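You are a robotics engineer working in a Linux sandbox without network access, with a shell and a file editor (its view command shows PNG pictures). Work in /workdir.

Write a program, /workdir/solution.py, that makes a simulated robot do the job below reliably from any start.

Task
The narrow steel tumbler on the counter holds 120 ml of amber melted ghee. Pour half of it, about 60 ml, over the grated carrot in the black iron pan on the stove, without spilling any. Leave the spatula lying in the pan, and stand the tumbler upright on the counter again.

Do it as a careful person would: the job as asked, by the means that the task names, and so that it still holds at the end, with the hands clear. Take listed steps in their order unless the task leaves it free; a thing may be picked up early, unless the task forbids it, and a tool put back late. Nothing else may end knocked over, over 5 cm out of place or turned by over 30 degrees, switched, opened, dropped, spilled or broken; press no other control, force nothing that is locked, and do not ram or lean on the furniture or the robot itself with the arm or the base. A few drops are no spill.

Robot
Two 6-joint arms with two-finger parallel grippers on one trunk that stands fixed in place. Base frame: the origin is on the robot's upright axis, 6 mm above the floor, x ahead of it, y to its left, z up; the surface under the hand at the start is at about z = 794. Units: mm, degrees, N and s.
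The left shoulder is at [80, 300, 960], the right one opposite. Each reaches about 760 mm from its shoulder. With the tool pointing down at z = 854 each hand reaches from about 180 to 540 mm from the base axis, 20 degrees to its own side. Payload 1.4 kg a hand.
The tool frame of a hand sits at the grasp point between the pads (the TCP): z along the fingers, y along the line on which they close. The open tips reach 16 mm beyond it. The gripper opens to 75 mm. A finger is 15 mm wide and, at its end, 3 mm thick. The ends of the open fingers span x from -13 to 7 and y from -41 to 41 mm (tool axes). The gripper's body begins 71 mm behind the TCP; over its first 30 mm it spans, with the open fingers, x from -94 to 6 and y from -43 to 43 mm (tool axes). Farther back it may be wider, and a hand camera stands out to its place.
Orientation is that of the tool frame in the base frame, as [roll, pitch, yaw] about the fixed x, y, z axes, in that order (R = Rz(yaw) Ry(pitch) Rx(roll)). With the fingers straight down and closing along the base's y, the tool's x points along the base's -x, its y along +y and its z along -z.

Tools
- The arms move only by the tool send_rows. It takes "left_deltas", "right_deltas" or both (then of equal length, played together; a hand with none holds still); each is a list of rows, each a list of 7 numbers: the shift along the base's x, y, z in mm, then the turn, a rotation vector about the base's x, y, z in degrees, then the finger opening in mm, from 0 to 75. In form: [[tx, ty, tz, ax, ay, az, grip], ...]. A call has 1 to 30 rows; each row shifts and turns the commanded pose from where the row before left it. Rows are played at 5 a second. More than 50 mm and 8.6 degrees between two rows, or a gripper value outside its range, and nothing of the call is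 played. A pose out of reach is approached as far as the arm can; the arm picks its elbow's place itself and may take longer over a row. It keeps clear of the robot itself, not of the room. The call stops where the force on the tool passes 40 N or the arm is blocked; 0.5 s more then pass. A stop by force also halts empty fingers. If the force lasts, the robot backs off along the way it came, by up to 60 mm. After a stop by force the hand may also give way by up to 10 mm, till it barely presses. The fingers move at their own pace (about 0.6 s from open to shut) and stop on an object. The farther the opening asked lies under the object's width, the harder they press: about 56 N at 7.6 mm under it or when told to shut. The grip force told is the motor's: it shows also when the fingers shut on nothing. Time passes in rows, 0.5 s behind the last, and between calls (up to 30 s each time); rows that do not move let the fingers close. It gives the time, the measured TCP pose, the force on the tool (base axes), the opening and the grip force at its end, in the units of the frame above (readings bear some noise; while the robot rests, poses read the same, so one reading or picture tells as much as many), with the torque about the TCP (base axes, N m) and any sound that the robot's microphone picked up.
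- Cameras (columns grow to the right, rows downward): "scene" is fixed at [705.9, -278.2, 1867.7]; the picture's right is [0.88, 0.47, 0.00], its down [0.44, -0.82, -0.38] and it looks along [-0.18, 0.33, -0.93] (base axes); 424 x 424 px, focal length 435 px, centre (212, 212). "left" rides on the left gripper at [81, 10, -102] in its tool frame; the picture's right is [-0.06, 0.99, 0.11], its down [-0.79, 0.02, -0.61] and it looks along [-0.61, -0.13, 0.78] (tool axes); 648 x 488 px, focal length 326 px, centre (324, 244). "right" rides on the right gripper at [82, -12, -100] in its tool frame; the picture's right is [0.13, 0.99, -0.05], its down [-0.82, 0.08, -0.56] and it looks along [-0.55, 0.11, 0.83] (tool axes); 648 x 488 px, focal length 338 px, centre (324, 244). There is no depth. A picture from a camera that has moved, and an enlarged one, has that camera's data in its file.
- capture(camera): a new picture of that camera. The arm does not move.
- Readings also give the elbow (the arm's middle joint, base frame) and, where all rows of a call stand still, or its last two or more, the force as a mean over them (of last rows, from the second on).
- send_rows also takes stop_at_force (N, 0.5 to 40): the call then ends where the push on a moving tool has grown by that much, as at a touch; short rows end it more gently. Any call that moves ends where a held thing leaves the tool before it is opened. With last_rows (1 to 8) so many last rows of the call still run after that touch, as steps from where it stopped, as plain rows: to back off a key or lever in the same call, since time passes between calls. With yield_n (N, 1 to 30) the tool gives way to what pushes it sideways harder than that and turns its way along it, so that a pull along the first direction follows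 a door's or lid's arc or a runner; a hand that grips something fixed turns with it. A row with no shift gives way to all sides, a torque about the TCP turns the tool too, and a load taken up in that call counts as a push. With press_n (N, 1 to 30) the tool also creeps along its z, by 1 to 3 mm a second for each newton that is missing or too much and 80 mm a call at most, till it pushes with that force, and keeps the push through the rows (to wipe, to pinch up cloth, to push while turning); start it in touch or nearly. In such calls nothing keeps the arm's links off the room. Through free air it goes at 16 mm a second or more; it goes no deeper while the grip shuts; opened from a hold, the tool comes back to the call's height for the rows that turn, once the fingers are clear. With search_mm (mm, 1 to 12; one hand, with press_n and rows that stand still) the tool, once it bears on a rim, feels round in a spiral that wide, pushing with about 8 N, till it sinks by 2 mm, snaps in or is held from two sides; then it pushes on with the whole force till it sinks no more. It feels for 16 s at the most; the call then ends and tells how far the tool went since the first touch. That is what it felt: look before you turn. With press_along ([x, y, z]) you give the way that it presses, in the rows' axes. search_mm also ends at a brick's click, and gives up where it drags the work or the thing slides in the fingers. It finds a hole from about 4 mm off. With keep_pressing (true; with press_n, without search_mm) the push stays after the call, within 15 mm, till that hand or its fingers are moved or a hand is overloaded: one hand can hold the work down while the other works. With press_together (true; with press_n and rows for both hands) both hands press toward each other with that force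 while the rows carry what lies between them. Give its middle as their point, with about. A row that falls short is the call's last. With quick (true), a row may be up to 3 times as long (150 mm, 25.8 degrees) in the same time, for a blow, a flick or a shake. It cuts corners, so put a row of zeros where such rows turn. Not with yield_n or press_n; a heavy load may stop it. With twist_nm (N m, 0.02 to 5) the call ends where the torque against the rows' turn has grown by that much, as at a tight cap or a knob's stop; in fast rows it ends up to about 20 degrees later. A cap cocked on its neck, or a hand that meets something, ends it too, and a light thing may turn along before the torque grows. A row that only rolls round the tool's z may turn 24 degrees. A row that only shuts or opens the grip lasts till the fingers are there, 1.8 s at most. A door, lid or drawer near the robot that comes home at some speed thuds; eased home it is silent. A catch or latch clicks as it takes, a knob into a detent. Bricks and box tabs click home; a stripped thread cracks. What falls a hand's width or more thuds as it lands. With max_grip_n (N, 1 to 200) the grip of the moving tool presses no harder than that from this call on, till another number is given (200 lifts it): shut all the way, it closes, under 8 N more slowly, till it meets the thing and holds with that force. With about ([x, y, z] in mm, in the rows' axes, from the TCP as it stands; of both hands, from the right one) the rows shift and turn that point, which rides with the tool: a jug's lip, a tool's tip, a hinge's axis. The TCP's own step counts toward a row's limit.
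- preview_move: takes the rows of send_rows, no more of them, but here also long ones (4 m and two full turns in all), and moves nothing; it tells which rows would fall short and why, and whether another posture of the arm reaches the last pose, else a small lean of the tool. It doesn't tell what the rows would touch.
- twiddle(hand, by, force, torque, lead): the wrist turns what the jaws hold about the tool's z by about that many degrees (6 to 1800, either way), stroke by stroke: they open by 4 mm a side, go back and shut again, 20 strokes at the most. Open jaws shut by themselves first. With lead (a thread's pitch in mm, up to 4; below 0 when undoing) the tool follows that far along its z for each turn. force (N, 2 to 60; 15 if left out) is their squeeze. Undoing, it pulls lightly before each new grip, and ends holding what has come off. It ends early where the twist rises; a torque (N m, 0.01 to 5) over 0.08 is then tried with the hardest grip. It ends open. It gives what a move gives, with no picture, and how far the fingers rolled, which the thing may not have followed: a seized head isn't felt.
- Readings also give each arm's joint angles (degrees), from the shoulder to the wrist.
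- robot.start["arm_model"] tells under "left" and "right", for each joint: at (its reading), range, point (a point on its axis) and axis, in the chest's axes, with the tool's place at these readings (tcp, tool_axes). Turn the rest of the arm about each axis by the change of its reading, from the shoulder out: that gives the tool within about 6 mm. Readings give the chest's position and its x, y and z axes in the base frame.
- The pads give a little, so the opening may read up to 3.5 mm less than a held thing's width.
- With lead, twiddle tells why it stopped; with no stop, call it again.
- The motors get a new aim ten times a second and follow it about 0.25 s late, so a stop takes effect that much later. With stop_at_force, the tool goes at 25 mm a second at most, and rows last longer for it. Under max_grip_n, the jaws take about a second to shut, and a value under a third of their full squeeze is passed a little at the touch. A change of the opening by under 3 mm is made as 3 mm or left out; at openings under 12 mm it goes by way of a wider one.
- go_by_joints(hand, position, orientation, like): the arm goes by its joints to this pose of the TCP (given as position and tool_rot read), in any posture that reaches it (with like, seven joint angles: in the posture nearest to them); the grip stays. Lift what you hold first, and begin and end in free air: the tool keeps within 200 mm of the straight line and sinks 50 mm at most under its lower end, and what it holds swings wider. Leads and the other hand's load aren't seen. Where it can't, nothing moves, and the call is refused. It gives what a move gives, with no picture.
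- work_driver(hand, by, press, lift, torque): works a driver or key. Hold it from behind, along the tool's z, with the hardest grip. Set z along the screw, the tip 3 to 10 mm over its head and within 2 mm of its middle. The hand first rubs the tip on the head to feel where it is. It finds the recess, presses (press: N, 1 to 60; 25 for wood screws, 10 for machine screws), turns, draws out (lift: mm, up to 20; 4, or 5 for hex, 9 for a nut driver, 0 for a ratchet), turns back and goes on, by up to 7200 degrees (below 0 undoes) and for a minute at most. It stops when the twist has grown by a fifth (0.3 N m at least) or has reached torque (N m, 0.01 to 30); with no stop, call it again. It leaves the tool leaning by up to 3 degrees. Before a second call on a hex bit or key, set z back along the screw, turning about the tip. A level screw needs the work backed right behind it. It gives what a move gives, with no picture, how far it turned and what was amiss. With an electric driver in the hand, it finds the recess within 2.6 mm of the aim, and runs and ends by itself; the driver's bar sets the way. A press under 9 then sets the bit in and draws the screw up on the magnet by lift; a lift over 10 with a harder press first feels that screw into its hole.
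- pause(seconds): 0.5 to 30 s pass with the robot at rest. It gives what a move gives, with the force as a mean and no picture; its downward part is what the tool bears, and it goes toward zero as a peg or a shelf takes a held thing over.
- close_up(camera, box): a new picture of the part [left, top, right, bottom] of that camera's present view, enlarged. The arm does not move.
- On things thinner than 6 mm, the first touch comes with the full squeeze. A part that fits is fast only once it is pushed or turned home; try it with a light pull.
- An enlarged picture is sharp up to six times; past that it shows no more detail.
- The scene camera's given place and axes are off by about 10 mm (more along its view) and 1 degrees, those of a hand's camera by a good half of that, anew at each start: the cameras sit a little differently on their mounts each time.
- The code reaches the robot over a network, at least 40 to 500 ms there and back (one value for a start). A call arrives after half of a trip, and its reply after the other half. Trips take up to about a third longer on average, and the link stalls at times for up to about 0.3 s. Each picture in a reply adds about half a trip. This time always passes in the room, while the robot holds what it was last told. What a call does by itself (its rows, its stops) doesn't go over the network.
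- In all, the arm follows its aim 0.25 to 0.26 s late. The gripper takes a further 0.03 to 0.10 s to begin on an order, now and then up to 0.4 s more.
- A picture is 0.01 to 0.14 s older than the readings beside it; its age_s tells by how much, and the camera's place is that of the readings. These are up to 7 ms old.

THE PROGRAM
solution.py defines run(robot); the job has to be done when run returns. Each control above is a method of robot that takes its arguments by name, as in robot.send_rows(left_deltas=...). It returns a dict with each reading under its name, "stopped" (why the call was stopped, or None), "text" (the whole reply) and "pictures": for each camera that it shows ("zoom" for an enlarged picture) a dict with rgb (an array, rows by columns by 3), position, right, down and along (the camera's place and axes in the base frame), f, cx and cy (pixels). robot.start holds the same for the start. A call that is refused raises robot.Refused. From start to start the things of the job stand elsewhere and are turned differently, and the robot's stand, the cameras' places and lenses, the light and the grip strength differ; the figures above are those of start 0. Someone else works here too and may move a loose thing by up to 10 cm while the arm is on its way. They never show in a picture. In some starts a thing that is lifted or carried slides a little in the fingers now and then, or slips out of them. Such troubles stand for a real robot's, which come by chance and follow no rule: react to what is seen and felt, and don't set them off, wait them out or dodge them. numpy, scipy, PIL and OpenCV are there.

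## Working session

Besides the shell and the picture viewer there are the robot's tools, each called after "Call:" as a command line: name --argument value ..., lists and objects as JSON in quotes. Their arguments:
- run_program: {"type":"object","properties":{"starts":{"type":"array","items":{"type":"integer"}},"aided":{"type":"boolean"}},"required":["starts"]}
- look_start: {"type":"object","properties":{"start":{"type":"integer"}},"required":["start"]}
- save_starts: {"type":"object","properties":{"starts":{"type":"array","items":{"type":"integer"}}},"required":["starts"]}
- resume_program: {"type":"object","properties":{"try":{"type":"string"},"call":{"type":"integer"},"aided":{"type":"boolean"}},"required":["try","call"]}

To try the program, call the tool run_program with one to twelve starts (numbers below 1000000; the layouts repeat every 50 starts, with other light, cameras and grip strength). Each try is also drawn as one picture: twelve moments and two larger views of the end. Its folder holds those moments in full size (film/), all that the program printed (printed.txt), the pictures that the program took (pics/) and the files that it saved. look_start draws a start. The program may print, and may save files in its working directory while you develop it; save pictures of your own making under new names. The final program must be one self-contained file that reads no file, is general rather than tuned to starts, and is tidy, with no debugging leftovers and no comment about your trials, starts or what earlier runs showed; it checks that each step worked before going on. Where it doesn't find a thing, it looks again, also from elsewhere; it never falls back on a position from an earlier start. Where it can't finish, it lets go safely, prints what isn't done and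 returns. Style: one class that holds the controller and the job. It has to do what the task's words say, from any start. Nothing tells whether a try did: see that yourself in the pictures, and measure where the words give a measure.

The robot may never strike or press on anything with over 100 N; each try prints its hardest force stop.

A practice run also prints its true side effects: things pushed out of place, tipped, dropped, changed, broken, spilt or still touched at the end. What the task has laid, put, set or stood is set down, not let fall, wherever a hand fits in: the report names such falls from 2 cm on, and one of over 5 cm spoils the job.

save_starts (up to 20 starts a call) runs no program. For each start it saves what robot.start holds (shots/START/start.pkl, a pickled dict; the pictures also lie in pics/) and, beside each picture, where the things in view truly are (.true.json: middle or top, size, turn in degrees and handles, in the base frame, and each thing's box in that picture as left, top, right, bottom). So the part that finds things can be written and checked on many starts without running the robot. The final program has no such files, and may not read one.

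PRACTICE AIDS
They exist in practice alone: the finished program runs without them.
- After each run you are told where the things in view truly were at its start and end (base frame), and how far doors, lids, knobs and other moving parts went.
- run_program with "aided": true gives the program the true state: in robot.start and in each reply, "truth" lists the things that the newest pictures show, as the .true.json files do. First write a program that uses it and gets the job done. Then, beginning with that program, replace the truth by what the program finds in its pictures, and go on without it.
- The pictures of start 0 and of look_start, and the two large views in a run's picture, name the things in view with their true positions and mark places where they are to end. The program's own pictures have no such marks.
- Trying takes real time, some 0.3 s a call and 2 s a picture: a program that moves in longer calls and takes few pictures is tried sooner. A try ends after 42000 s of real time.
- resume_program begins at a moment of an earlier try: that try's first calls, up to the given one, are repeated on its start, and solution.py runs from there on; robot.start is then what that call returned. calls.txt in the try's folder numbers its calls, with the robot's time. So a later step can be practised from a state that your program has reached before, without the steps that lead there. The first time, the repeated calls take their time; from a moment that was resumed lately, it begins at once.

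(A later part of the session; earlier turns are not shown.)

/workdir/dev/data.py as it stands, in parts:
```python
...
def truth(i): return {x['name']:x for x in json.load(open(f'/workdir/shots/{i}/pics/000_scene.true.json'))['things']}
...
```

```bash
cd /workdir/dev; sed -n 421,900p sol.py
```

```text
        along = unit(project(picture, points + ways) - pixels)
        step = sample(right, pixels) * along[..., 1] - sample(down, pixels) * along[..., 0]
        step = sigma * abs(np.nan_to_num(step))
        return step / (step + 0.08)

    @staticmethod
    def ring_votes(field, radius, width):
        """How well a field of doubled edge angles (complex) fits a ring round each cell."""
        size = int(radius + 4 * width)
        y, x = np.mgrid[-size:size + 1, -size:size + 1]
        ring = np.exp(-0.5 * ((np.hypot(x, y) - radius) / width) ** 2)
        ring = ring / ring.sum() * np.exp(2j * np.arctan2(y, x))
        return cv2.filter2D(field.real, -1, ring.real) + cv2.filter2D(field.imag, -1, ring.imag)

    def find_ring(self, picture, near, axis, radius, shade, cell, reach, spread):
        """The middle and the score of a thin ring, bright (shade 1) or dark (shade -1)."""
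        border = int(radius * (1 + spread) / cell) + 4
        steps = cell * np.arange(-border - reach // cell, border + reach // cell + 1)
        a, b = spokes(axis, 4)[:2]
        grid = near + steps[None, :, None] * a + steps[:, None, None] * b
        image = blur(-shade * sample(brightness(picture), project(picture, grid)), 1.1)
        xx, yy, xy = (np.nan_to_num(cv2.Sobel(image, -1, *order)) / 4
                      for order in ((2, 0), (0, 2), (1, 1)))
        line, field = np.maximum(xx + yy, 0), xx - yy + 2j * xy
        field *= line / (line + 0.02) / (abs(field) + 1e-6)
        sizes = np.arange(radius * (1 - spread), radius * (1 + spread), cell)
        inner = np.s_[border:-border, border:-border]
        votes = np.array([self.ring_votes(field, size / cell, 1)[inner] for size in sizes])
        k, row, column = np.unravel_index(votes.argmax(), votes.shape)
        eye = picture["position"]
        return eye + (grid[inner][row, column] - eye) * radius / sizes[k], votes.max()

    def round_things(self, picture, height, radius, least):
        """The middles of round outlines at about this height, the clearest first."""
        x, y = np.meshgrid(np.arange(150, 950, 2.0), np.arange(-950, 950, 2.0))
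        grid = np.stack([x, y, np.full_like(x, height)], -1)
        image = blur(sample(brightness(picture), project(picture, grid)), 0.8)
        down, right = np.nan_to_num(np.gradient(image))
        field = (right + 1j * down) ** 2
        votes = self.ring_votes(field / (abs(field) + 0.001), radius / 2, 1.25)
        peaks = (votes == cv2.dilate(votes, np.ones((radius, radius)))) & (votes > least)
        return grid[peaks][np.argsort(-votes[peaks])]

    @staticmethod
    def trace_ring(picture, middle, axis, radius, shade, reach):
        """Pixels on a thin bright or dark line that runs near a circle."""
        radii = radius + np.arange(-reach - 1.5, reach + 1.5, 0.15)
        pixels = project(picture, middle + radii[:, None] * spokes(axis, 120)[:, None])
        cuts = shade * gaussian_filter1d(sample(brightness(picture), pixels), 2, axis=1)
        rise = np.maximum(cuts[:, 10:-10] - cuts[:, :-20], 0)
        fall = np.maximum(cuts[:, 10:-10] - cuts[:, 20:], 0)
        line = np.nan_to_num(np.sqrt(rise * fall))
        return pixels[np.arange(len(line)), 10 + line.argmax(1)][line.max(1) > 0.04]

    @staticmethod
    def is_carrot(picture):
        colour = np.log(blur(picture["rgb"].astype(np.float32), 1) + 8)
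        redness = colour[..., 0] - colour[..., 1]
        return redness > np.percentile(redness, 30) + 0.22

    # The gauge.

    @staticmethod
    def volume(level, tilt=0):
        """The ml under a surface that crosses the tilted tumbler's axis at this level."""
        levels = np.arange(0.25, NECK_LEVEL, 0.5)
        radii = FLOOR_RADIUS + TAPER * levels
        chord = np.clip((levels - level) / max(np.tan(np.radians(tilt)), 0.02) / radii, -1, 1)
        return (radii ** 2 * (np.arccos(chord) - chord * np.sqrt(1 - chord ** 2))).sum() / 2000

    def brim_tilt(self, amount):
        """The tilt at which the tumbler just holds this many ml."""
        def excess(tilt):
            return self.volume(NECK_LEVEL - NECK_RADIUS * np.tan(np.radians(tilt)), tilt) - amount
        return brentq(excess, 1, 89)

    def to_keep(self):
        full = self.full or self.remaining
        return full - (full / 2 + PORTION) / 2

    @staticmethod
    def ghee_edge(picture, rim, axis, upright):
        """Pixels where the ghee meets the steel."""
        red, green, blue = np.moveaxis(picture["rgb"].astype(np.float32) + 6, -1, 0)
        yellow = blur(np.log((red + green) / 2 / blue), 0.8)
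        corners = project(picture, rim + (RIM_RADIUS - 1.7) * spokes(axis, 120))
        mouth = cv2.fillPoly(np.zeros(yellow.shape, np.uint8), [corners.round().astype(np.int32)], 1)
        tints = yellow[mouth > 0]
        steel = np.median(tints[tints < np.percentile(tints, 15) + 0.1])
        pools = outlines((yellow > steel + 0.13) & (mouth > 0), 3)
        if not pools:
            return np.zeros((0, 2))
        pool = max(pools, key=cv2.contourArea)[::2]
        edge = pool[cv2.erode(mouth, np.ones((7, 7)), borderValue=0)[pool[:, 1], pool[:, 0]] > 0]
        outward = unit(edge - pool.mean(0) + 1e-6)
        if not upright or not len(edge):
            return edge + 0.8 * outward
        # Seen from above, the colour fades toward the wall, and the edge is a step in brightness.
        steps = np.arange(-3, 9, 0.25)
        cuts = sample(brightness(picture), edge[:, None] + steps[:, None] * outward[:, None])
        slopes = np.nan_to_num(gaussian_filter1d(cuts, 2.5, axis=1, order=1))
        return edge + steps[6 + slopes[:, 6:-6].argmax(1), None] * outward

    def gauge_upright(self, picture, near, upward, reach, spread):
        """The rim, axis and ml of an upright tumbler with ghee in it, or None."""
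        rim, score = self.find_ring(picture, near, upward, RIM_RADIUS, 1, 0.6, reach, spread)
        if score < 0.3:
            return None
        edge = self.ghee_edge(picture, rim, upward, True)
        if len(edge) < 30:
            return None
        leans = np.radians(spokes(upward, 4)[:2])

        def radii(pixels, fit, depth):
            axis = unit(upward + fit[3:5] @ leans)
            middle = fit[:3] - depth * axis
            return length(on_plane(picture, pixels, middle, axis) - middle)

        def floor_depth(fit):
            return DEPTH - fit[5] + fit[5] / REFRACTIVE_INDEX

        def misfit(fit):
            return np.concatenate([
                (radii(bead, fit, 0) - RIM_RADIUS) / 0.3,
                (radii(edge, fit, DEPTH - fit[5]) - FLOOR_RADIUS - TAPER * fit[5]) / 0.3,
                (radii(seam, fit, floor_depth(fit)) - fit[6]) / 0.4,
                fit[3:5] / 5, [2 * (fit[6] - FLOOR_RADIUS)]])

        fit, seam = np.array([*rim, 0, 0, DEPTH / 2, FLOOR_RADIUS]), np.zeros((0, 2))
        for window in (3, 1.5, 1):
            bead = self.trace_ring(picture, fit[:3], unit(upward + fit[3:5] @ leans),
                                   RIM_RADIUS, 1, window)
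            result = least_squares(misfit, fit, loss="cauchy" if len(seam) else "soft_l1")
            fit, axis = result.x, unit(upward + result.x[3:5] @ leans)
            seam = self.trace_ring(picture, fit[:3] - floor_depth(fit) * axis, axis, fit[6], -1, window)
            seam = seam[radii(seam, fit, DEPTH - NECK_LEVEL) < NECK_RADIUS - 2]
        if np.mean(abs(result.fun) < 1.7) < 0.6 or not 8 < fit[5] < 80:
            return None
        return fit[:3], axis, self.volume(fit[5])

    def gauge_tilted(self, picture, upward):
        """The true upward (tool frame) and the ml in the held tumbler, from the ghee's surface."""
        rim, axis = self.held
        seen, score = self.find_ring(picture, rim, axis, RIM_RADIUS, 1, 0.6, 15, 0.12)
        if score < 0.25 or length(np.cross(seen - rim, axis)) > 2 or length(seen - rim) > 4:
            return None
        ways = rays(picture, self.ghee_edge(picture, rim, axis, False))
        ways /= (ways @ axis)[:, None]
        eye = picture["position"] - rim + DEPTH * axis
        on_floor, slant = eye - ways * (eye @ axis), ways - axis
        a = length(slant) ** 2 - TAPER ** 2
        b = (on_floor * slant).sum(1) - TAPER * FLOOR_RADIUS
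        c = np.maximum(length(on_floor) ** 2 - FLOOR_RADIUS ** 2, 0)
        levels = c / (np.sqrt(np.maximum(b * b - a * c, 0)) - b + 1e-9)
        shore = (on_floor + levels[:, None] * ways)[levels < NECK_LEVEL - 11]
        if len(shore) < 40:
            return None
        leans = spokes(upward, 4)[:2]
        result = least_squares(lambda fit: 2 * (shore @ unit(upward + fit[:2] @ leans) - fit[2]),
                               [0, 0, np.median(shore @ upward)], loss="soft_l1")
        normal = unit(upward + result.x[:2] @ leans)
        if np.median(abs(result.fun)) > 2.5 or angle(normal, upward) > 12:
            return None
        return normal, self.volume(result.x[2] / (normal @ axis), angle(normal, axis))

    # Looking.

    def calibrate(self, picture):
        """How far a hand's camera sits from its given place, by the open fingers' edges."""
        edges = np.vstack([FINGER_EDGES, FINGER_EDGES * [1, -1, 1]])
        points = np.linspace(edges[:, 0], edges[:, 1], 14).reshape(-1, 3)
        ways = np.tile(unit(edges[:, 1] - edges[:, 0]), (14, 1))
        shift = np.zeros(3)
        for step, count, sigma in ((2, 9, 3), (0.5, 5, 1.2)):
            span = slice(-count, count + 1)
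            shifts = shift + step * np.mgrid[span, span, span].reshape(3, -1).T
            scores = self.edge_strength(picture, points - shifts[:, None], ways, sigma).mean(1)
            shift = shifts[scores.argmax()]
        return shift

    def hand_picture(self):
        """A picture from the working hand, with its camera's data in the tool frame."""
        picture = dict(self.robot.capture(camera=self.hand)["pictures"][self.hand])
        place, axes = self.read_pose(self.hand)
        picture["position"] = picture["position"] - place
        for key in ("position", "right", "down", "along"):
            picture[key] = picture[key] @ axes
        if self.hand not in self.camera_shift:
            self.camera_shift[self.hand] = self.calibrate(picture)
        picture["position"] += self.camera_shift[self.hand]
        return picture

    def scene_close_up(self, middle, radius):
        scene = self.robot.start["pictures"]["scene"]
        half = radius * scene["f"] / ((middle - scene["position"]) @ scene["along"])
        pixel = np.clip(project(scene, middle), half, np.array(scene["rgb"].shape[1::-1]) - half)
        box = [int(value) for value in (*(pixel - half), *(pixel + half))]
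        return self.robot.close_up(camera="scene", box=box)["pictures"]["zoom"]

    def find_carrot(self, scene):
        """The middle of the largest patch of carrot colour that has about the pan's size."""
        height = ROUGH_COUNTER + PAN_HEIGHT - CARROT_DEPTH
        largest, middle = 12000, None
        for outline in outlines(self.is_carrot(scene), 5):
            patch = on_plane(scene, outline, height * UP, UP)[:, :2].astype(np.float32)
            centre, radius = cv2.minEnclosingCircle(patch)
            if radius < 1.25 * PAN_RADIUS and cv2.contourArea(patch) > largest:
                largest, middle = cv2.contourArea(patch), np.array([*centre, height])
        return middle

    def find_pan(self, scene):
        """Place the pan by its rim, and tell from the spatula's handle how it is turned."""
        carrot = self.find_carrot(scene)
        if carrot is None:
            return False
        picture = self.scene_close_up(carrot - 70 * X, 270)
        pan, score = self.find_ring(picture, carrot + CARROT_DEPTH * UP, UP, PAN_RADIUS, -1, 1.3, 45, 0.06)
        turns = Rotation.from_rotvec(np.radians(np.arange(-45, 45, 0.5))[:, None] * UP).as_matrix()
        way = unit(SPATULA[1] - SPATULA[0])
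        handle, across = np.linspace(*SPATULA, 54)[13:-1], 10.5 * unit(np.cross(UP, way))
        scores = np.minimum(*(
            self.edge_strength(picture, pan + side @ turns.transpose(0, 2, 1), (turns @ way)[:, None], 1.5)
            for side in (handle + across, handle - across))).mean(1)
        if score < 0.22 or scores.max() < 0.2:
            return False
        self.pan, self.cooker_axes = pan, turns[scores.argmax()]
        return True

    def find_tumbler(self, scene):
        """Look closely at the round things that hold something amber, and note the others."""
        colour = np.log(blur(scene["rgb"].astype(np.float32), 0.7) + 6)
        amber = colour[..., 0] - colour[..., 2]
        disc = np.arange(4, 37, 4)[:, None, None] * spokes(UP, 24)
        height = self.pan[2] - PAN_HEIGHT + RIM_HEIGHT
        tops = self.round_things(scene, height, 35, 0.33)
        for top in sorted(tops, key=lambda top: length(top - self.pan)):
            tints = np.nan_to_num(sample(amber, project(scene, top + disc)))
            if length(top - self.pan) < 240 or np.percentile(tints, 88) < np.median(tints[-1]) + 0.25:
                continue
            found = self.gauge_upright(self.scene_close_up(top, 85), top, UP, 20, 0.05)
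            if found and angle(found[1], UP) < 8:
                self.foot = found[0] - RIM_HEIGHT * UP
                self.remaining = self.remaining or found[2]
                self.pots = [(pot, radius + 8) for rise, radius in ((105, 80), (82, 40))
                             for pot in self.round_things(scene, self.foot[2] + rise, radius, 0.42)
                             if radius + 25 < length((pot - self.foot)[:2]) < 400]
                return True
        return False

    def survey(self):
        """Find the pan and the tumbler; if they don't show, swing the arms aside and look again."""
        for bearing in (45, 65, None):
            scene = self.robot.capture(camera="scene")["pictures"]["scene"]
            if self.find_pan(scene) and self.find_tumbler(scene):
                return
            if bearing:
                self.clear_view(bearing)
        raise RuntimeError("the pan with the spatula or the upright tumbler is not to be seen")

    def see_standing(self, reach):
        """Place the standing tumbler by the hand's camera. Gives its rim and axis in the tool frame."""
        place, axes = self.read_pose(self.hand)
        upward = unit(axes[2] - np.cross(self.lean, axes[2]))
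        near = (self.stand - place) @ axes + RIM_HEIGHT * upward
        for _ in range(2):
            found = self.gauge_upright(self.hand_picture(), near, upward, reach + 10, 0.25)
            if found and length(np.cross(found[0] - near, upward)) < reach and angle(found[1], axes[2]) < 10:
                rim, axis, self.remaining = found
                self.stand = place + axes @ (rim - RIM_HEIGHT * axis)
                self.lean = np.cross(axis, axes[2])
                return rim, axis
        raise RuntimeError("the tumbler does not stand where it was")

    def see_held(self):
        """Gauge the upright tumbler in the hand, and note how it now sits in the fingers."""
        for _ in range(2):
            found = self.gauge_upright(self.hand_picture(), *self.held, 25, 0.25)
            if found and self.grips():
                self.held, self.remaining = found[:2], found[2]
                return
        raise RuntimeError("the tumbler does not sit well in the hand")

    def grips(self):
        return 48 < self.reply[self.hand + "_finger_gap"] < 73

    def see_over_pan(self):
        """Tie the arm's readings to the scene camera by the held tumbler's rim, if that shows."""
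        place, axes = self.read_pose(self.hand)
        rim, axis = place + axes @ self.held[0], axes @ self.held[1]
        picture = self.scene_close_up(rim - self.shift, 90)
        seen, score = self.find_ring(picture, rim - self.shift, axis, RIM_RADIUS, 1, 0.6, 45, 0.05)
        if score > 0.25:
            bead = self.trace_ring(picture, seen, axis, RIM_RADIUS, 1, 1.5)
            leans = np.radians(spokes(axis, 4)[:2])

            def misfit(fit):
                points = on_plane(picture, bead, fit[:3], unit(axis + fit[3:] @ leans))
                return np.concatenate([(length(points - fit[:3]) - RIM_RADIUS) / 0.4, fit[3:] / 3,
                                       (rim - self.shift - fit[:3]) / 15])
            self.shift = rim - least_squares(misfit, [*seen, 0, 0], loss="soft_l1").x[:3]

    # The job.

    def clear_view(self, bearing):
        """Raise the arms that are near the stove and swing them outward."""
        carrot = self.find_carrot(self.robot.start["pictures"]["scene"])
        for hand in SIDES:
            if carrot is None or abs(carrot[1] - self.arm_base(hand)[1]) < 650:
                if self.read_pose(hand)[0][2] < ROUGH_COUNTER + 150:
                    self.move(hand, self.aim[hand] + [0, -20, 80, -5, 0, 0], 35)
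                self.move(hand, self.park(hand, bearing), 35)

    def pick_up(self, hand, roll):
        self.hand = hand
        self.travel(hand, self.beside(hand, self.foot, roll, *APPROACH[0]))
        self.stand = self.foot
        self.see_standing(45)
        for step in APPROACH[1:]:
            for _ in range(4):
                self.move(hand, self.beside(hand, self.stand, roll, *step))
                rim, axis = self.see_standing(15)
                miss = rim - (RIM_HEIGHT - GRIP_HEIGHT - step[1]) * axis - step[0] * AHEAD
                if abs(miss[1]) < 2.5 and length(miss) < 6:
                    break
            if abs(miss[1]) > 5 or length(miss) > 10:
                raise RuntimeError("the fingers do not line up with the tumbler")
        self.shift = self.stand - self.foot
        self.full = self.full or self.remaining
        self.held = rim, axis
        self.play(hand, np.zeros((4, 6)), max_grip_n=GRIP_FORCE)
        self.see_held()
        self.move(hand, self.beside(hand, self.stand, roll, 0, LIFT), settle=2)
        self.see_held()

    def carry_to(self, foot, roll):
        """Bring the tumbler upright to just above a place on the counter."""
        self.foot, self.stand = foot, foot + self.shift
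        self.travel(self.hand, self.beside(self.hand, self.stand, roll, 0, LIFT + 14))
        self.see_held()

    def tilt_to(self, tilt, speed):
        """Tilt the tumbler and gauge it: its true tilt and the ml, or None if it has slid."""
        self.move(self.hand, self.tilted(self.hand, self.plan, tilt), speed)
        return self.gauge_tilted(self.hand_picture(), self.read_pose(self.hand)[1][2])

    def aim_over_carrot(self, side):
        """Bring the lip over the carrot, just short of pouring. False if the tumbler has slid."""
        hand, onset = self.hand, self.brim_tilt(self.remaining)
        self.travel(hand, self.tilted(hand, self.pour_plan(side), onset - 12))
        for tilt in (onset - 9, onset - 4):
            gauged = self.gauge_tilted(self.hand_picture(), self.read_pose(hand)[1][2])
            if gauged is None:
                return False
            self.lean = np.cross(gauged[0], self.read_pose(hand)[1][2])
            self.see_over_pan()
            self.plan = self.pour_plan(side)
            self.move(hand, self.tilted(hand, self.plan, tilt), settle=1)
        return True

    def pour_plan(self, side):
        merit, plan = self.best_pour(self.hand, side)
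        if merit < 0:
            raise RuntimeError("the lip cannot be brought over the carrot")
        return plan

    def let_run(self):
        """Tilt by steps until the gauge shows what is to be kept."""
        hand, keep = self.hand, self.to_keep()
        tilt, last = self.brim_tilt(self.remaining) - 4, self.brim_tilt(keep) + 0.5
        before = np.inf
        for _ in range(40):
            gauged = self.gauge_tilted(self.hand_picture(), self.read_pose(hand)[1][2])
            if gauged is None or gauged[1] < keep + 2 or tilt > last + 6:
                return
            lacking = min(last - angle(gauged[0], self.held[1]), last + 1 - tilt)
            if lacking > 0.6 or before - gauged[1] < 1:
                tilt += np.clip(0.7 * lacking, 0.5, 4)
                self.drive(hand, self.tilted(hand, self.plan, tilt) + self.sag[hand], 6)
            else:
                self.reply = self.robot.pause(seconds=0.5)
            before = gauged[1]

    def stop_running(self):
        """Tilt back over the carrot and let the last drop fall there."""
        plan, self.plan = self.plan, None
        onset = self.brim_tilt(self.remaining)
        for tilt in (onset + 3, onset - 4):
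            self.move(self.hand, self.tilted(self.hand, plan, tilt), 20)
        self.reply = self.robot.pause(seconds=2)
        self.move(self.hand, self.tilted(self.hand, plan, onset - 12))

    def pour(self, side):
        """Pour, gauge the tumbler upright over the counter, and top up if too little has run."""
        at_counter = self.shift, self.lean
        place = self.best_place((self.hand, side))
        for _ in range(4):
            if self.poured_enough():
                return
            try:
                if self.aim_over_carrot(side):
                    self.let_run()
                if self.plan:
                    self.stop_running()
            finally:
                self.shift, self.lean = at_counter
            self.carry_to(*place)

    def poured_enough(self):
        return self.full is not None and self.remaining < self.to_keep() + 6

    def set_down(self):
        """Lower the tumbler until the counter bears it, let go and see that it stands."""
        hand, roll = self.hand, self.posture(self.hand)[5]
        self.move(hand, self.beside(hand, self.stand, roll, 0, LIFT), settle=1)
        lags = []
        for above in range(LIFT - 4, -33, -4):
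            self.drive(hand, self.beside(hand, self.stand, roll, 0, above) + self.sag[hand], 4)
            lags.append(self.read_pose(hand)[0][2] - above)
            if lags[-1] - min(lags) > 9:
                break
        else:
            raise RuntimeError("the counter is not felt under the tumbler")
        self.let_go()
        self.see_standing(20)

    def let_go(self):
        self.held = None
        self.play(self.hand, np.zeros((4, 6)))
        self.sag[self.hand] = self.aim[self.hand] - self.posture(self.hand)

    def withdraw(self):
        """Draw the open fingers back along their length and park the arm."""
        hand = self.hand
        if self.stand is not None:
            place, axes = self.read_pose(hand)
            rise = self.stand[2] + GRIP_HEIGHT + APPROACH[0][1] - place[2]
            for part in (0.4, 1) if rise > 10 else ():
                point = part * rise * (AHEAD * APPROACH[0][0] / APPROACH[0][1] - AXIS)
                self.move(hand, self.posture_for(hand, point, place, axes[2], self.posture(hand)[5]))
        self.travel(hand, self.parked[hand])
        self.hand = self.stand = None
        self.shift, self.lean = np.zeros(3), np.zeros(3)

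    def work(self):
        """One round: pour if an arm that reaches the pan can take the tumbler, else move it there."""
        ways = list(itertools.product(SIDES, (-1, 1)))
        grasps = {way: self.best_grasp(*way, self.foot) for way in ways}
        merits = {way: self.best_pour(*way)[0] for way in ways}
        pourers = [way for way in ways if merits[way] > max(0, max(merits.values()) - 20)]
        if not pourers:
            raise RuntimeError("no arm reaches over the carrot")
        pourer = max(pourers, key=lambda way: grasps[way][0] + 0.2 * merits[way])
        taker = max(ways, key=lambda way: grasps[way][0])
        if grasps[pourer][0] >= min(ENOUGH_ROOM, grasps[taker][0] - 3):
            taker = pourer
        if grasps[taker][0] < 0:
            raise RuntimeError("there is no room to take the tumbler")
        self.pick_up(taker[0], grasps[taker][1])
        if taker == pourer:
            self.pour(pourer[1])
        else:
            places = [self.best_place(taker, way) for way in pourers]
            self.carry_to(*max(zip(places, pourers), key=lambda pair: self.best_grasp(*pair[1], pair[0][0])[0])[0])
        self.set_down()
        self.withdraw()

    def make_safe(self):
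        """After a failed step: stand the tumbler on the counter and take the hand away."""
        if self.held is not None and self.grips():
            if self.plan:
                self.stop_running()
            self.carry_to(*self.best_place((self.hand, np.sign(self.aim[self.hand][5]))))
            self.set_down()
        elif self.held is not None:
            self.let_go()
        if self.hand:
            self.withdraw()

    def run(self):
        self.clear_view(30)
```

```bash
cd /workdir/dev; cat wrap.py; cat ed.py; cat data.py; cat hold.py; cat show.py; ls; ls ../; ls ../runs* | head -30
```

```text
def run(robot):
    import pickle, time, traceback
    np.set_printoptions(precision=1, suppress=True, linewidth=250)
    log, lines, stack = [('start', robot.start)], [], ['-']
    class Proxy:
        start, Refused = robot.start, robot.Refused
        def __getattr__(s, name):
            def call(**kw):
                r = getattr(robot, name)(**kw); r = dict(r); r['args'] = kw
                log.append((stack[-1], r)); return r
            return call
    job = GheePourer(Proxy())
    def short(v):
        if isinstance(v, (tuple, list)): return '(' + ' '.join(map(short, v)) + ')'
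        if isinstance(v, dict): return 'pic'
        if isinstance(v, float): return '%.2f' % v
        if isinstance(v, np.ndarray) and v.shape == (3,) and abs(length(v) - 1) < 1e-6: return 'u' + str(np.degrees([v @ AHEAD, v[1], v @ AXIS]))
        return str(v)
    def spy(name, tag):
        f = getattr(job, name)
        def g(*a, **k):
            if tag: stack.append(name)
            r = 'raised'
            try:
                r = f(*a, **k); return r
            finally:
                if tag: stack.pop()
                x = ''
                if name in ('move', 'drive'):
                    x = f"err {job.read_pose(a[0])[0] - job.tool_pose(a[0], a[1])[0]} sag {job.sag[a[0]]}" + (f" room {job.room(a[0], job.posture(a[0]), job.held is not None):.0f}" if job.foot is not None else '')
                if name.startswith('see'): x = f"stand {job.stand} shift {job.shift} lean {np.degrees(job.lean)} gap {job.reply[job.hand + '_finger_gap']}"
                if name == 'survey': x = f"pan {job.pan} foot {job.foot} pots {short(job.pots)}"
                if name == 'gauge_tilted' and r: x = f"tilt {angle(r[0], job.held[1]):.1f} read {angle(a[1], job.held[1]):.1f}" + (f" land {job.landing(job.plan, *job.read_pose(job.hand))}" if job.plan else '')
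                if name.startswith('gauge'): log[-1][1]['gauge'] = (name, a, r, job.held); a = ()
                if name == 'find_ring': a = ()
                if not (name == 'drive' and stack[-1] == 'move') and not (name == 'find_ring' and stack[-1] not in ('see_over_pan', 'find_pan')):
                    lines.append(f"{len(log) - 1} t{job.reply['time']:.0f} {name}{short(a)} -> {short(r) if r is not None else ''} {x}")
        setattr(job, name, g)
    for n in 'move survey find_pan see_standing see_held see_over_pan let_run aim_over_carrot set_down pick_up withdraw travel'.split(): spy(n, True)
    for n in 'drive gauge_upright gauge_tilted find_ring calibrate best_pour best_place'.split(): spy(n, False)
    try:
        job.run()
    finally:
        pickle.dump(log, open('log.pkl', 'wb')); open('trace.txt', 'w').write('\n'.join(lines) + '\n')
import re
def rd(): return open('/workdir/dev/sol.py').read()
def wr(s): open('/workdir/dev/sol.py','w').write(s)
def rep(a,b,n=1):
    s=rd(); assert s.count(a)>=1,('missing',a); assert n!=1 or s.count(a)==1,('many',a); wr(s.replace(a,b))
def method(name,text):
    s=rd(); m=re.search(r'(    @staticmethod\n)?    def %s\(.*?(?=\n    @static|\n    def |\n    # [A-Z][^\n]*\n\n|\n\ndef run)'%name,s,re.S); assert m,name
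    wr(s[:m.start()]+(text.strip('\n')+'\n' if text else '')+s[m.end()+(0 if text else 1):])
import pickle,glob,json,numpy as np
def logs(run):
    out={}
    for f in sorted(glob.glob(f'/workdir/runs/{run}_start*/log.pkl')):
        out[int(f.split('start')[1].split('/')[0].split('_')[0])]=pickle.load(open(f,'rb'))
    return dict(sorted(out.items()))
def pics(L,tag): return [list(r['pictures'].values())[0] for t,r in L if t==tag and r.get('pictures')]
def truth(i): return {x['name']:x for x in json.load(open(f'/workdir/shots/{i}/pics/000_scene.true.json'))['things']}
def start(i): return pickle.load(open(f'/workdir/shots/{i}/start.pkl','rb'))
from sol import *
from data import *
import sys
np.set_printoptions(precision=1,suppress=True,linewidth=200)
for i in sys.argv[2:]:
  L=logs(sys.argv[1])[int(i)]
  for k,(t,r) in enumerate(L):
    if 'left_position' in r: last=r
    if t=='see_held' and 'gauge' in r and r['gauge'][2]:
        h=list(r['pictures'])[0];c,u,v=r['gauge'][2];tr={x['name']:x for x in r.get('truth') or []}.get('steel tumbler',{})
        print(i,k,h[0],round(last['time']),np.array([c@AHEAD,c[1],c@AXIS]),np.degrees([u@AHEAD,u[1]]),round(v,1),last[h+'_finger_gap'],last[h+'_grip_force'],tr.get('foot_top_z',[''])[0],tr.get('tilt',''))
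from v1 import *
import sys
run,st,cols,W=sys.argv[1],int(sys.argv[2]),int(sys.argv[3]),int(sys.argv[4]);tags=sys.argv[5:]
L=logs(run)[st];ims=[];lab=[]
for k,(t,r) in enumerate(L):
    if r.get('pictures') and (t in tags or str(k) in tags): ims.append(255*(list(r['pictures'].values())[0]['rgb']/255)**.75);lab.append(f'{k} {t}')
sheet(ims,'s.png',cols,W,int(W*ims[0].shape[0]/ims[0].shape[1]),lab)
base.py
data.py
e1.py
e2.py
e3.py
e4.py
e5.py
ed.py
f1.py
f2.py
hold.py
kin.py
m0.png
m1.png
mk.sh
mont.py
p1.py
p2.py
s.png
s2.png
sheet.py
show.py
sol.py
t1.py
t10.py
t11.py
t12.py
t13.py
t14.py
t15.py
t16.py
t2.py
t3.py
t4.py
t5.py
t6.py
t7.py
t8.py
t9.py
t_c.py
t_feas.py
t_grip.py
t_ik.py
t_prof.py
t_reach.py
t_top.py
tab.py
v1.py
v2.py
v3.py
wrap.py
dev
pics
runs
shots
solution.py
start0
003_start0
004_start2
005_start0
006_start10
006_start13
006_start14
006_start20
006_start24
006_start32
006_start33
006_start34
006_start36
006_start4
006_start5
006_start9
007_start10
008_start10
008_start3
```

```bash
cd /workdir/dev; sed -n 899,920p sol.py; python hold.py 008 3 10; cat ../runs/008_start3/printed.txt; ls ../runs/008_start3; python - <<'E'
from data import *
t=truth(3)
for k,v in t.items(): print(k,v)
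E
```

```text
    def run(self):
        self.clear_view(30)
        self.parked = {hand: self.park(hand) for hand in SIDES}
        for _ in range(8):
            try:
                self.make_safe()
                self.survey()
                if self.poured_enough():
                    print(f"Done: poured {self.full - self.remaining:.0f} of {self.full:.0f} ml.")
                    return
                self.work()
            except (RuntimeError, self.robot.Refused) as trouble:
                print(f"Trouble: {trouble}.")
        print("Not done.")


def run(robot):
    GheePourer(robot).run()
3 21 r 29 [ 1.1  0.9 36.7] [0.7 0.5] 120.1 62.5 40.4 808.0 0
3 25 r 33 [ 2.2  0.  25.1] [ 2.2 -2.5] 121.9 64.8 0.9 809.0 3
3 29 r 39 [ 2.   0.4 24.2] [ 1.9 -1.5] 119.7 64.4 40.1 838.0 1
3 64 l 87 [-1.3 -0.7 34. ] [ 0.6 -0.9] 118.0 62.2 39.6 808.0 0
3 67 l 90 [-1.4  0.1 34.4] [ 0.8 -0.8] 116.9 62.2 39.6 820.0 1
3 75 l 114 [-4.9 -0.2 45. ] [-3.7 -0.1] 117.3 59.9 40.1 845.0 3
3 83 l 137 [-6.4 -0.  55.5] [-8.2  0.6] 117.6 58.1 41.8 843.0 5
3 91 l 159 [-6.6  0.2 59.2] [-12.1   0.8] 118.3 57.4 39.6 838.0 5
3 99 l 183 [-2.4 -2.  58.8] [-21.7  -1.6] 131.5 51.4 34.0 837.0 8
3 135 l 233 [-1.5 -0.4 34.9] [ 0.7 -0.9] 118.4 62.9 40.3 808.0 0
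3 139 l 237 [-0.8 -0.2 35.3] [ 1.  -0.9] 117.7 62.9 40.1 819.0 1
3 147 l 263 [-3.   1.7 38.2] [-0.7  2.7] 117.0 61.4 45.0 835.0 5
3 155 l 286 [-4.6 -0.3 45.1] [-2.1  0.3] 119.8 59.9 36.0 842.0 2
3 163 l 310 [-5.4  1.  52.9] [-5.3  0.7] 116.8 58.5 41.6 844.0 2
3 171 l 332 [-6.4  0.1 55.7] [-9.1  0.8] 118.1 58.1 37.5 837.0 4
3 205 l 380 [ 1.9 -0.  38.9] [-0.4  0.5] 118.5 61.4 39.7 808.0 0
3 209 l 384 [ 2.3  0.2 38.8] [-0.3  0.5] 118.4 61.4 39.5 823.0 1
3 239 l 432 [ 2.  -0.  45.9] [-0.2  0.3] 63.9 59.6 41.8 846.0 1
10 21 l 23 [-0.4  1.1 33.7] [0.5 0.7] 118.9 63.5 45.4 810.0 0
10 25 l 26 [-0.3  0.9 32.6] [0.4 0.3] 120.3 63.5 44.9 821.0 1
10 59 l 63 [-0.3  0.6 33.1] [0.3 0.4] 64.1 63.5 44.9 844.0 1
Done: poured 56 of 120 ml.
calls.txt
film
film.png
log.pkl
pics
printed.txt
solution.py
trace.txt
steel tumbler {'name': 'steel tumbler', 'centre': [322.0, -116.0, 858.0], 'size': [74.0, 72.0, 98.0], 'yaw': -11.0, 'tilt': 0, 'foot_top_z': [808.0, 907.0], 'box': [256, 256, 285, 286]}
kadai pan {'name': 'kadai pan', 'centre': [754.0, 151.0, 1005.0], 'size': [331.0, 303.0, 140.0], 'yaw': -93.0, 'tilt': 2, 'foot_top_z': [926.0, 1083.0], 'box': [74, 56, 208, 168]}
teaspoon {'name': 'teaspoon', 'centre': [371.0, -270.0, 816.0], 'size': [140.0, 29.0, 14.0], 'yaw': 8.0, 'tilt': 0, 'foot_top_z': [808.0, 823.0], 'handles': [[352.0, -273.0, 815.0]], 'box': [309, 224, 328, 273]}
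steel sugar bowl {'name': 'steel sugar bowl', 'centre': [489.0, -386.0, 827.0], 'size': [86.0, 84.0, 36.0], 'yaw': -142.0, 'tilt': 0, 'foot_top_z': [808.0, 845.0]}
steel cashew bowl {'name': 'steel cashew bowl', 'centre': [414.0, -484.0, 827.0], 'size': [86.0, 84.0, 36.0], 'yaw': -93.0, 'tilt': 0, 'foot_top_z': [808.0, 845.0], 'box': [380, 205, 412, 237]}
steel milk pot {'name': 'steel milk pot', 'centre': [560.0, -199.0, 860.0], 'size': [166.0, 162.0, 103.0], 'yaw': -51.0, 'tilt': 0, 'foot_top_z': [808.0, 911.0], 'box': [255, 147, 318, 210]}
right burner knob {'name': 'right burner knob', 'centre': [557.0, 147.0, 864.0], 'handles': [[544.0, 148.0, 864.0]], 'moves': 'turns', 'axis': [-1.0, 0.05, 0.05], 'pivot': [569.0, 146.0, 863.0], 'now': 0.0, 'shut_open': [0.0, 180.0], 'box': [150, 194, 168, 209]}
cardamom canister lid {'name': 'cardamom canister lid', 'centre': [578.0, -497.0, 858.0], 'size': [63.0, 63.0, 23.0], 'yaw': -93.0, 'tilt': 0, 'foot_top_z': [847.0, 870.0], 'box': [377, 151, 400, 173]}
cardamom canister {'name': 'cardamom canister', 'centre': [578.0, -497.0, 836.0], 'size': [56.0, 56.0, 55.0], 'yaw': -93.0, 'tilt': 0, 'foot_top_z': [808.0, 864.0], 'box': [374, 160, 391, 176]}
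steel raisin bowl {'name': 'steel raisin bowl', 'centre': [389.0, -578.0, 827.0], 'size': [86.0, 84.0, 36.0], 'yaw': -93.0, 'tilt': 0, 'foot_top_z': [808.0, 845.0], 'box': [413, 210, 424, 239]}
ghee canister lid {'name': 'ghee canister lid', 'centre': [670.0, -394.0, 878.0], 'size': [87.0, 87.0, 23.0], 'yaw': -113.0, 'tilt': 0, 'foot_top_z': [867.0, 890.0], 'box': [332, 118, 363, 149]}
ghee canister {'name': 'ghee canister', 'centre': [670.0, -394.0, 846.0], 'size': [80.0, 80.0, 75.0], 'yaw': -113.0, 'tilt': 0, 'foot_top_z': [808.0, 884.0], 'box': [328, 131, 355, 154]}
left burner knob {'name': 'left burner knob', 'centre': [579.0, 572.0, 864.0], 'handles': [[565.0, 573.0, 864.0]], 'moves': 'turns', 'axis': [-1.0, 0.05, 0.05], 'pivot': [590.0, 572.0, 863.0], 'now': 0.0, 'shut_open': [0.0, 180.0], 'box': [0, 209, 11, 224]}
steel spatula {'name': 'steel spatula', 'centre': [594.0, 87.0, 1029.0], 'size': [298.0, 70.0, 3.0], 'yaw': 8.0, 'tilt': 9, 'foot_top_z': [1003.0, 1054.0], 'box': [149, 113, 197, 222]}
gas stove {'name': 'gas stove', 'centre': [750.0, 359.0, 856.0], 'size': [747.0, 342.0, 96.0], 'yaw': -93.0, 'tilt': 0, 'foot_top_z': [808.0, 904.0], 'box': [0, 70, 214, 214]}
steel serving bowl {'name': 'steel serving bowl', 'centre': [536.0, -645.0, 841.0], 'size': [190.0, 185.0, 66.0], 'yaw': -93.0, 'tilt': 0, 'foot_top_z': [808.0, 874.0], 'box': [411, 140, 424, 193]}
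```

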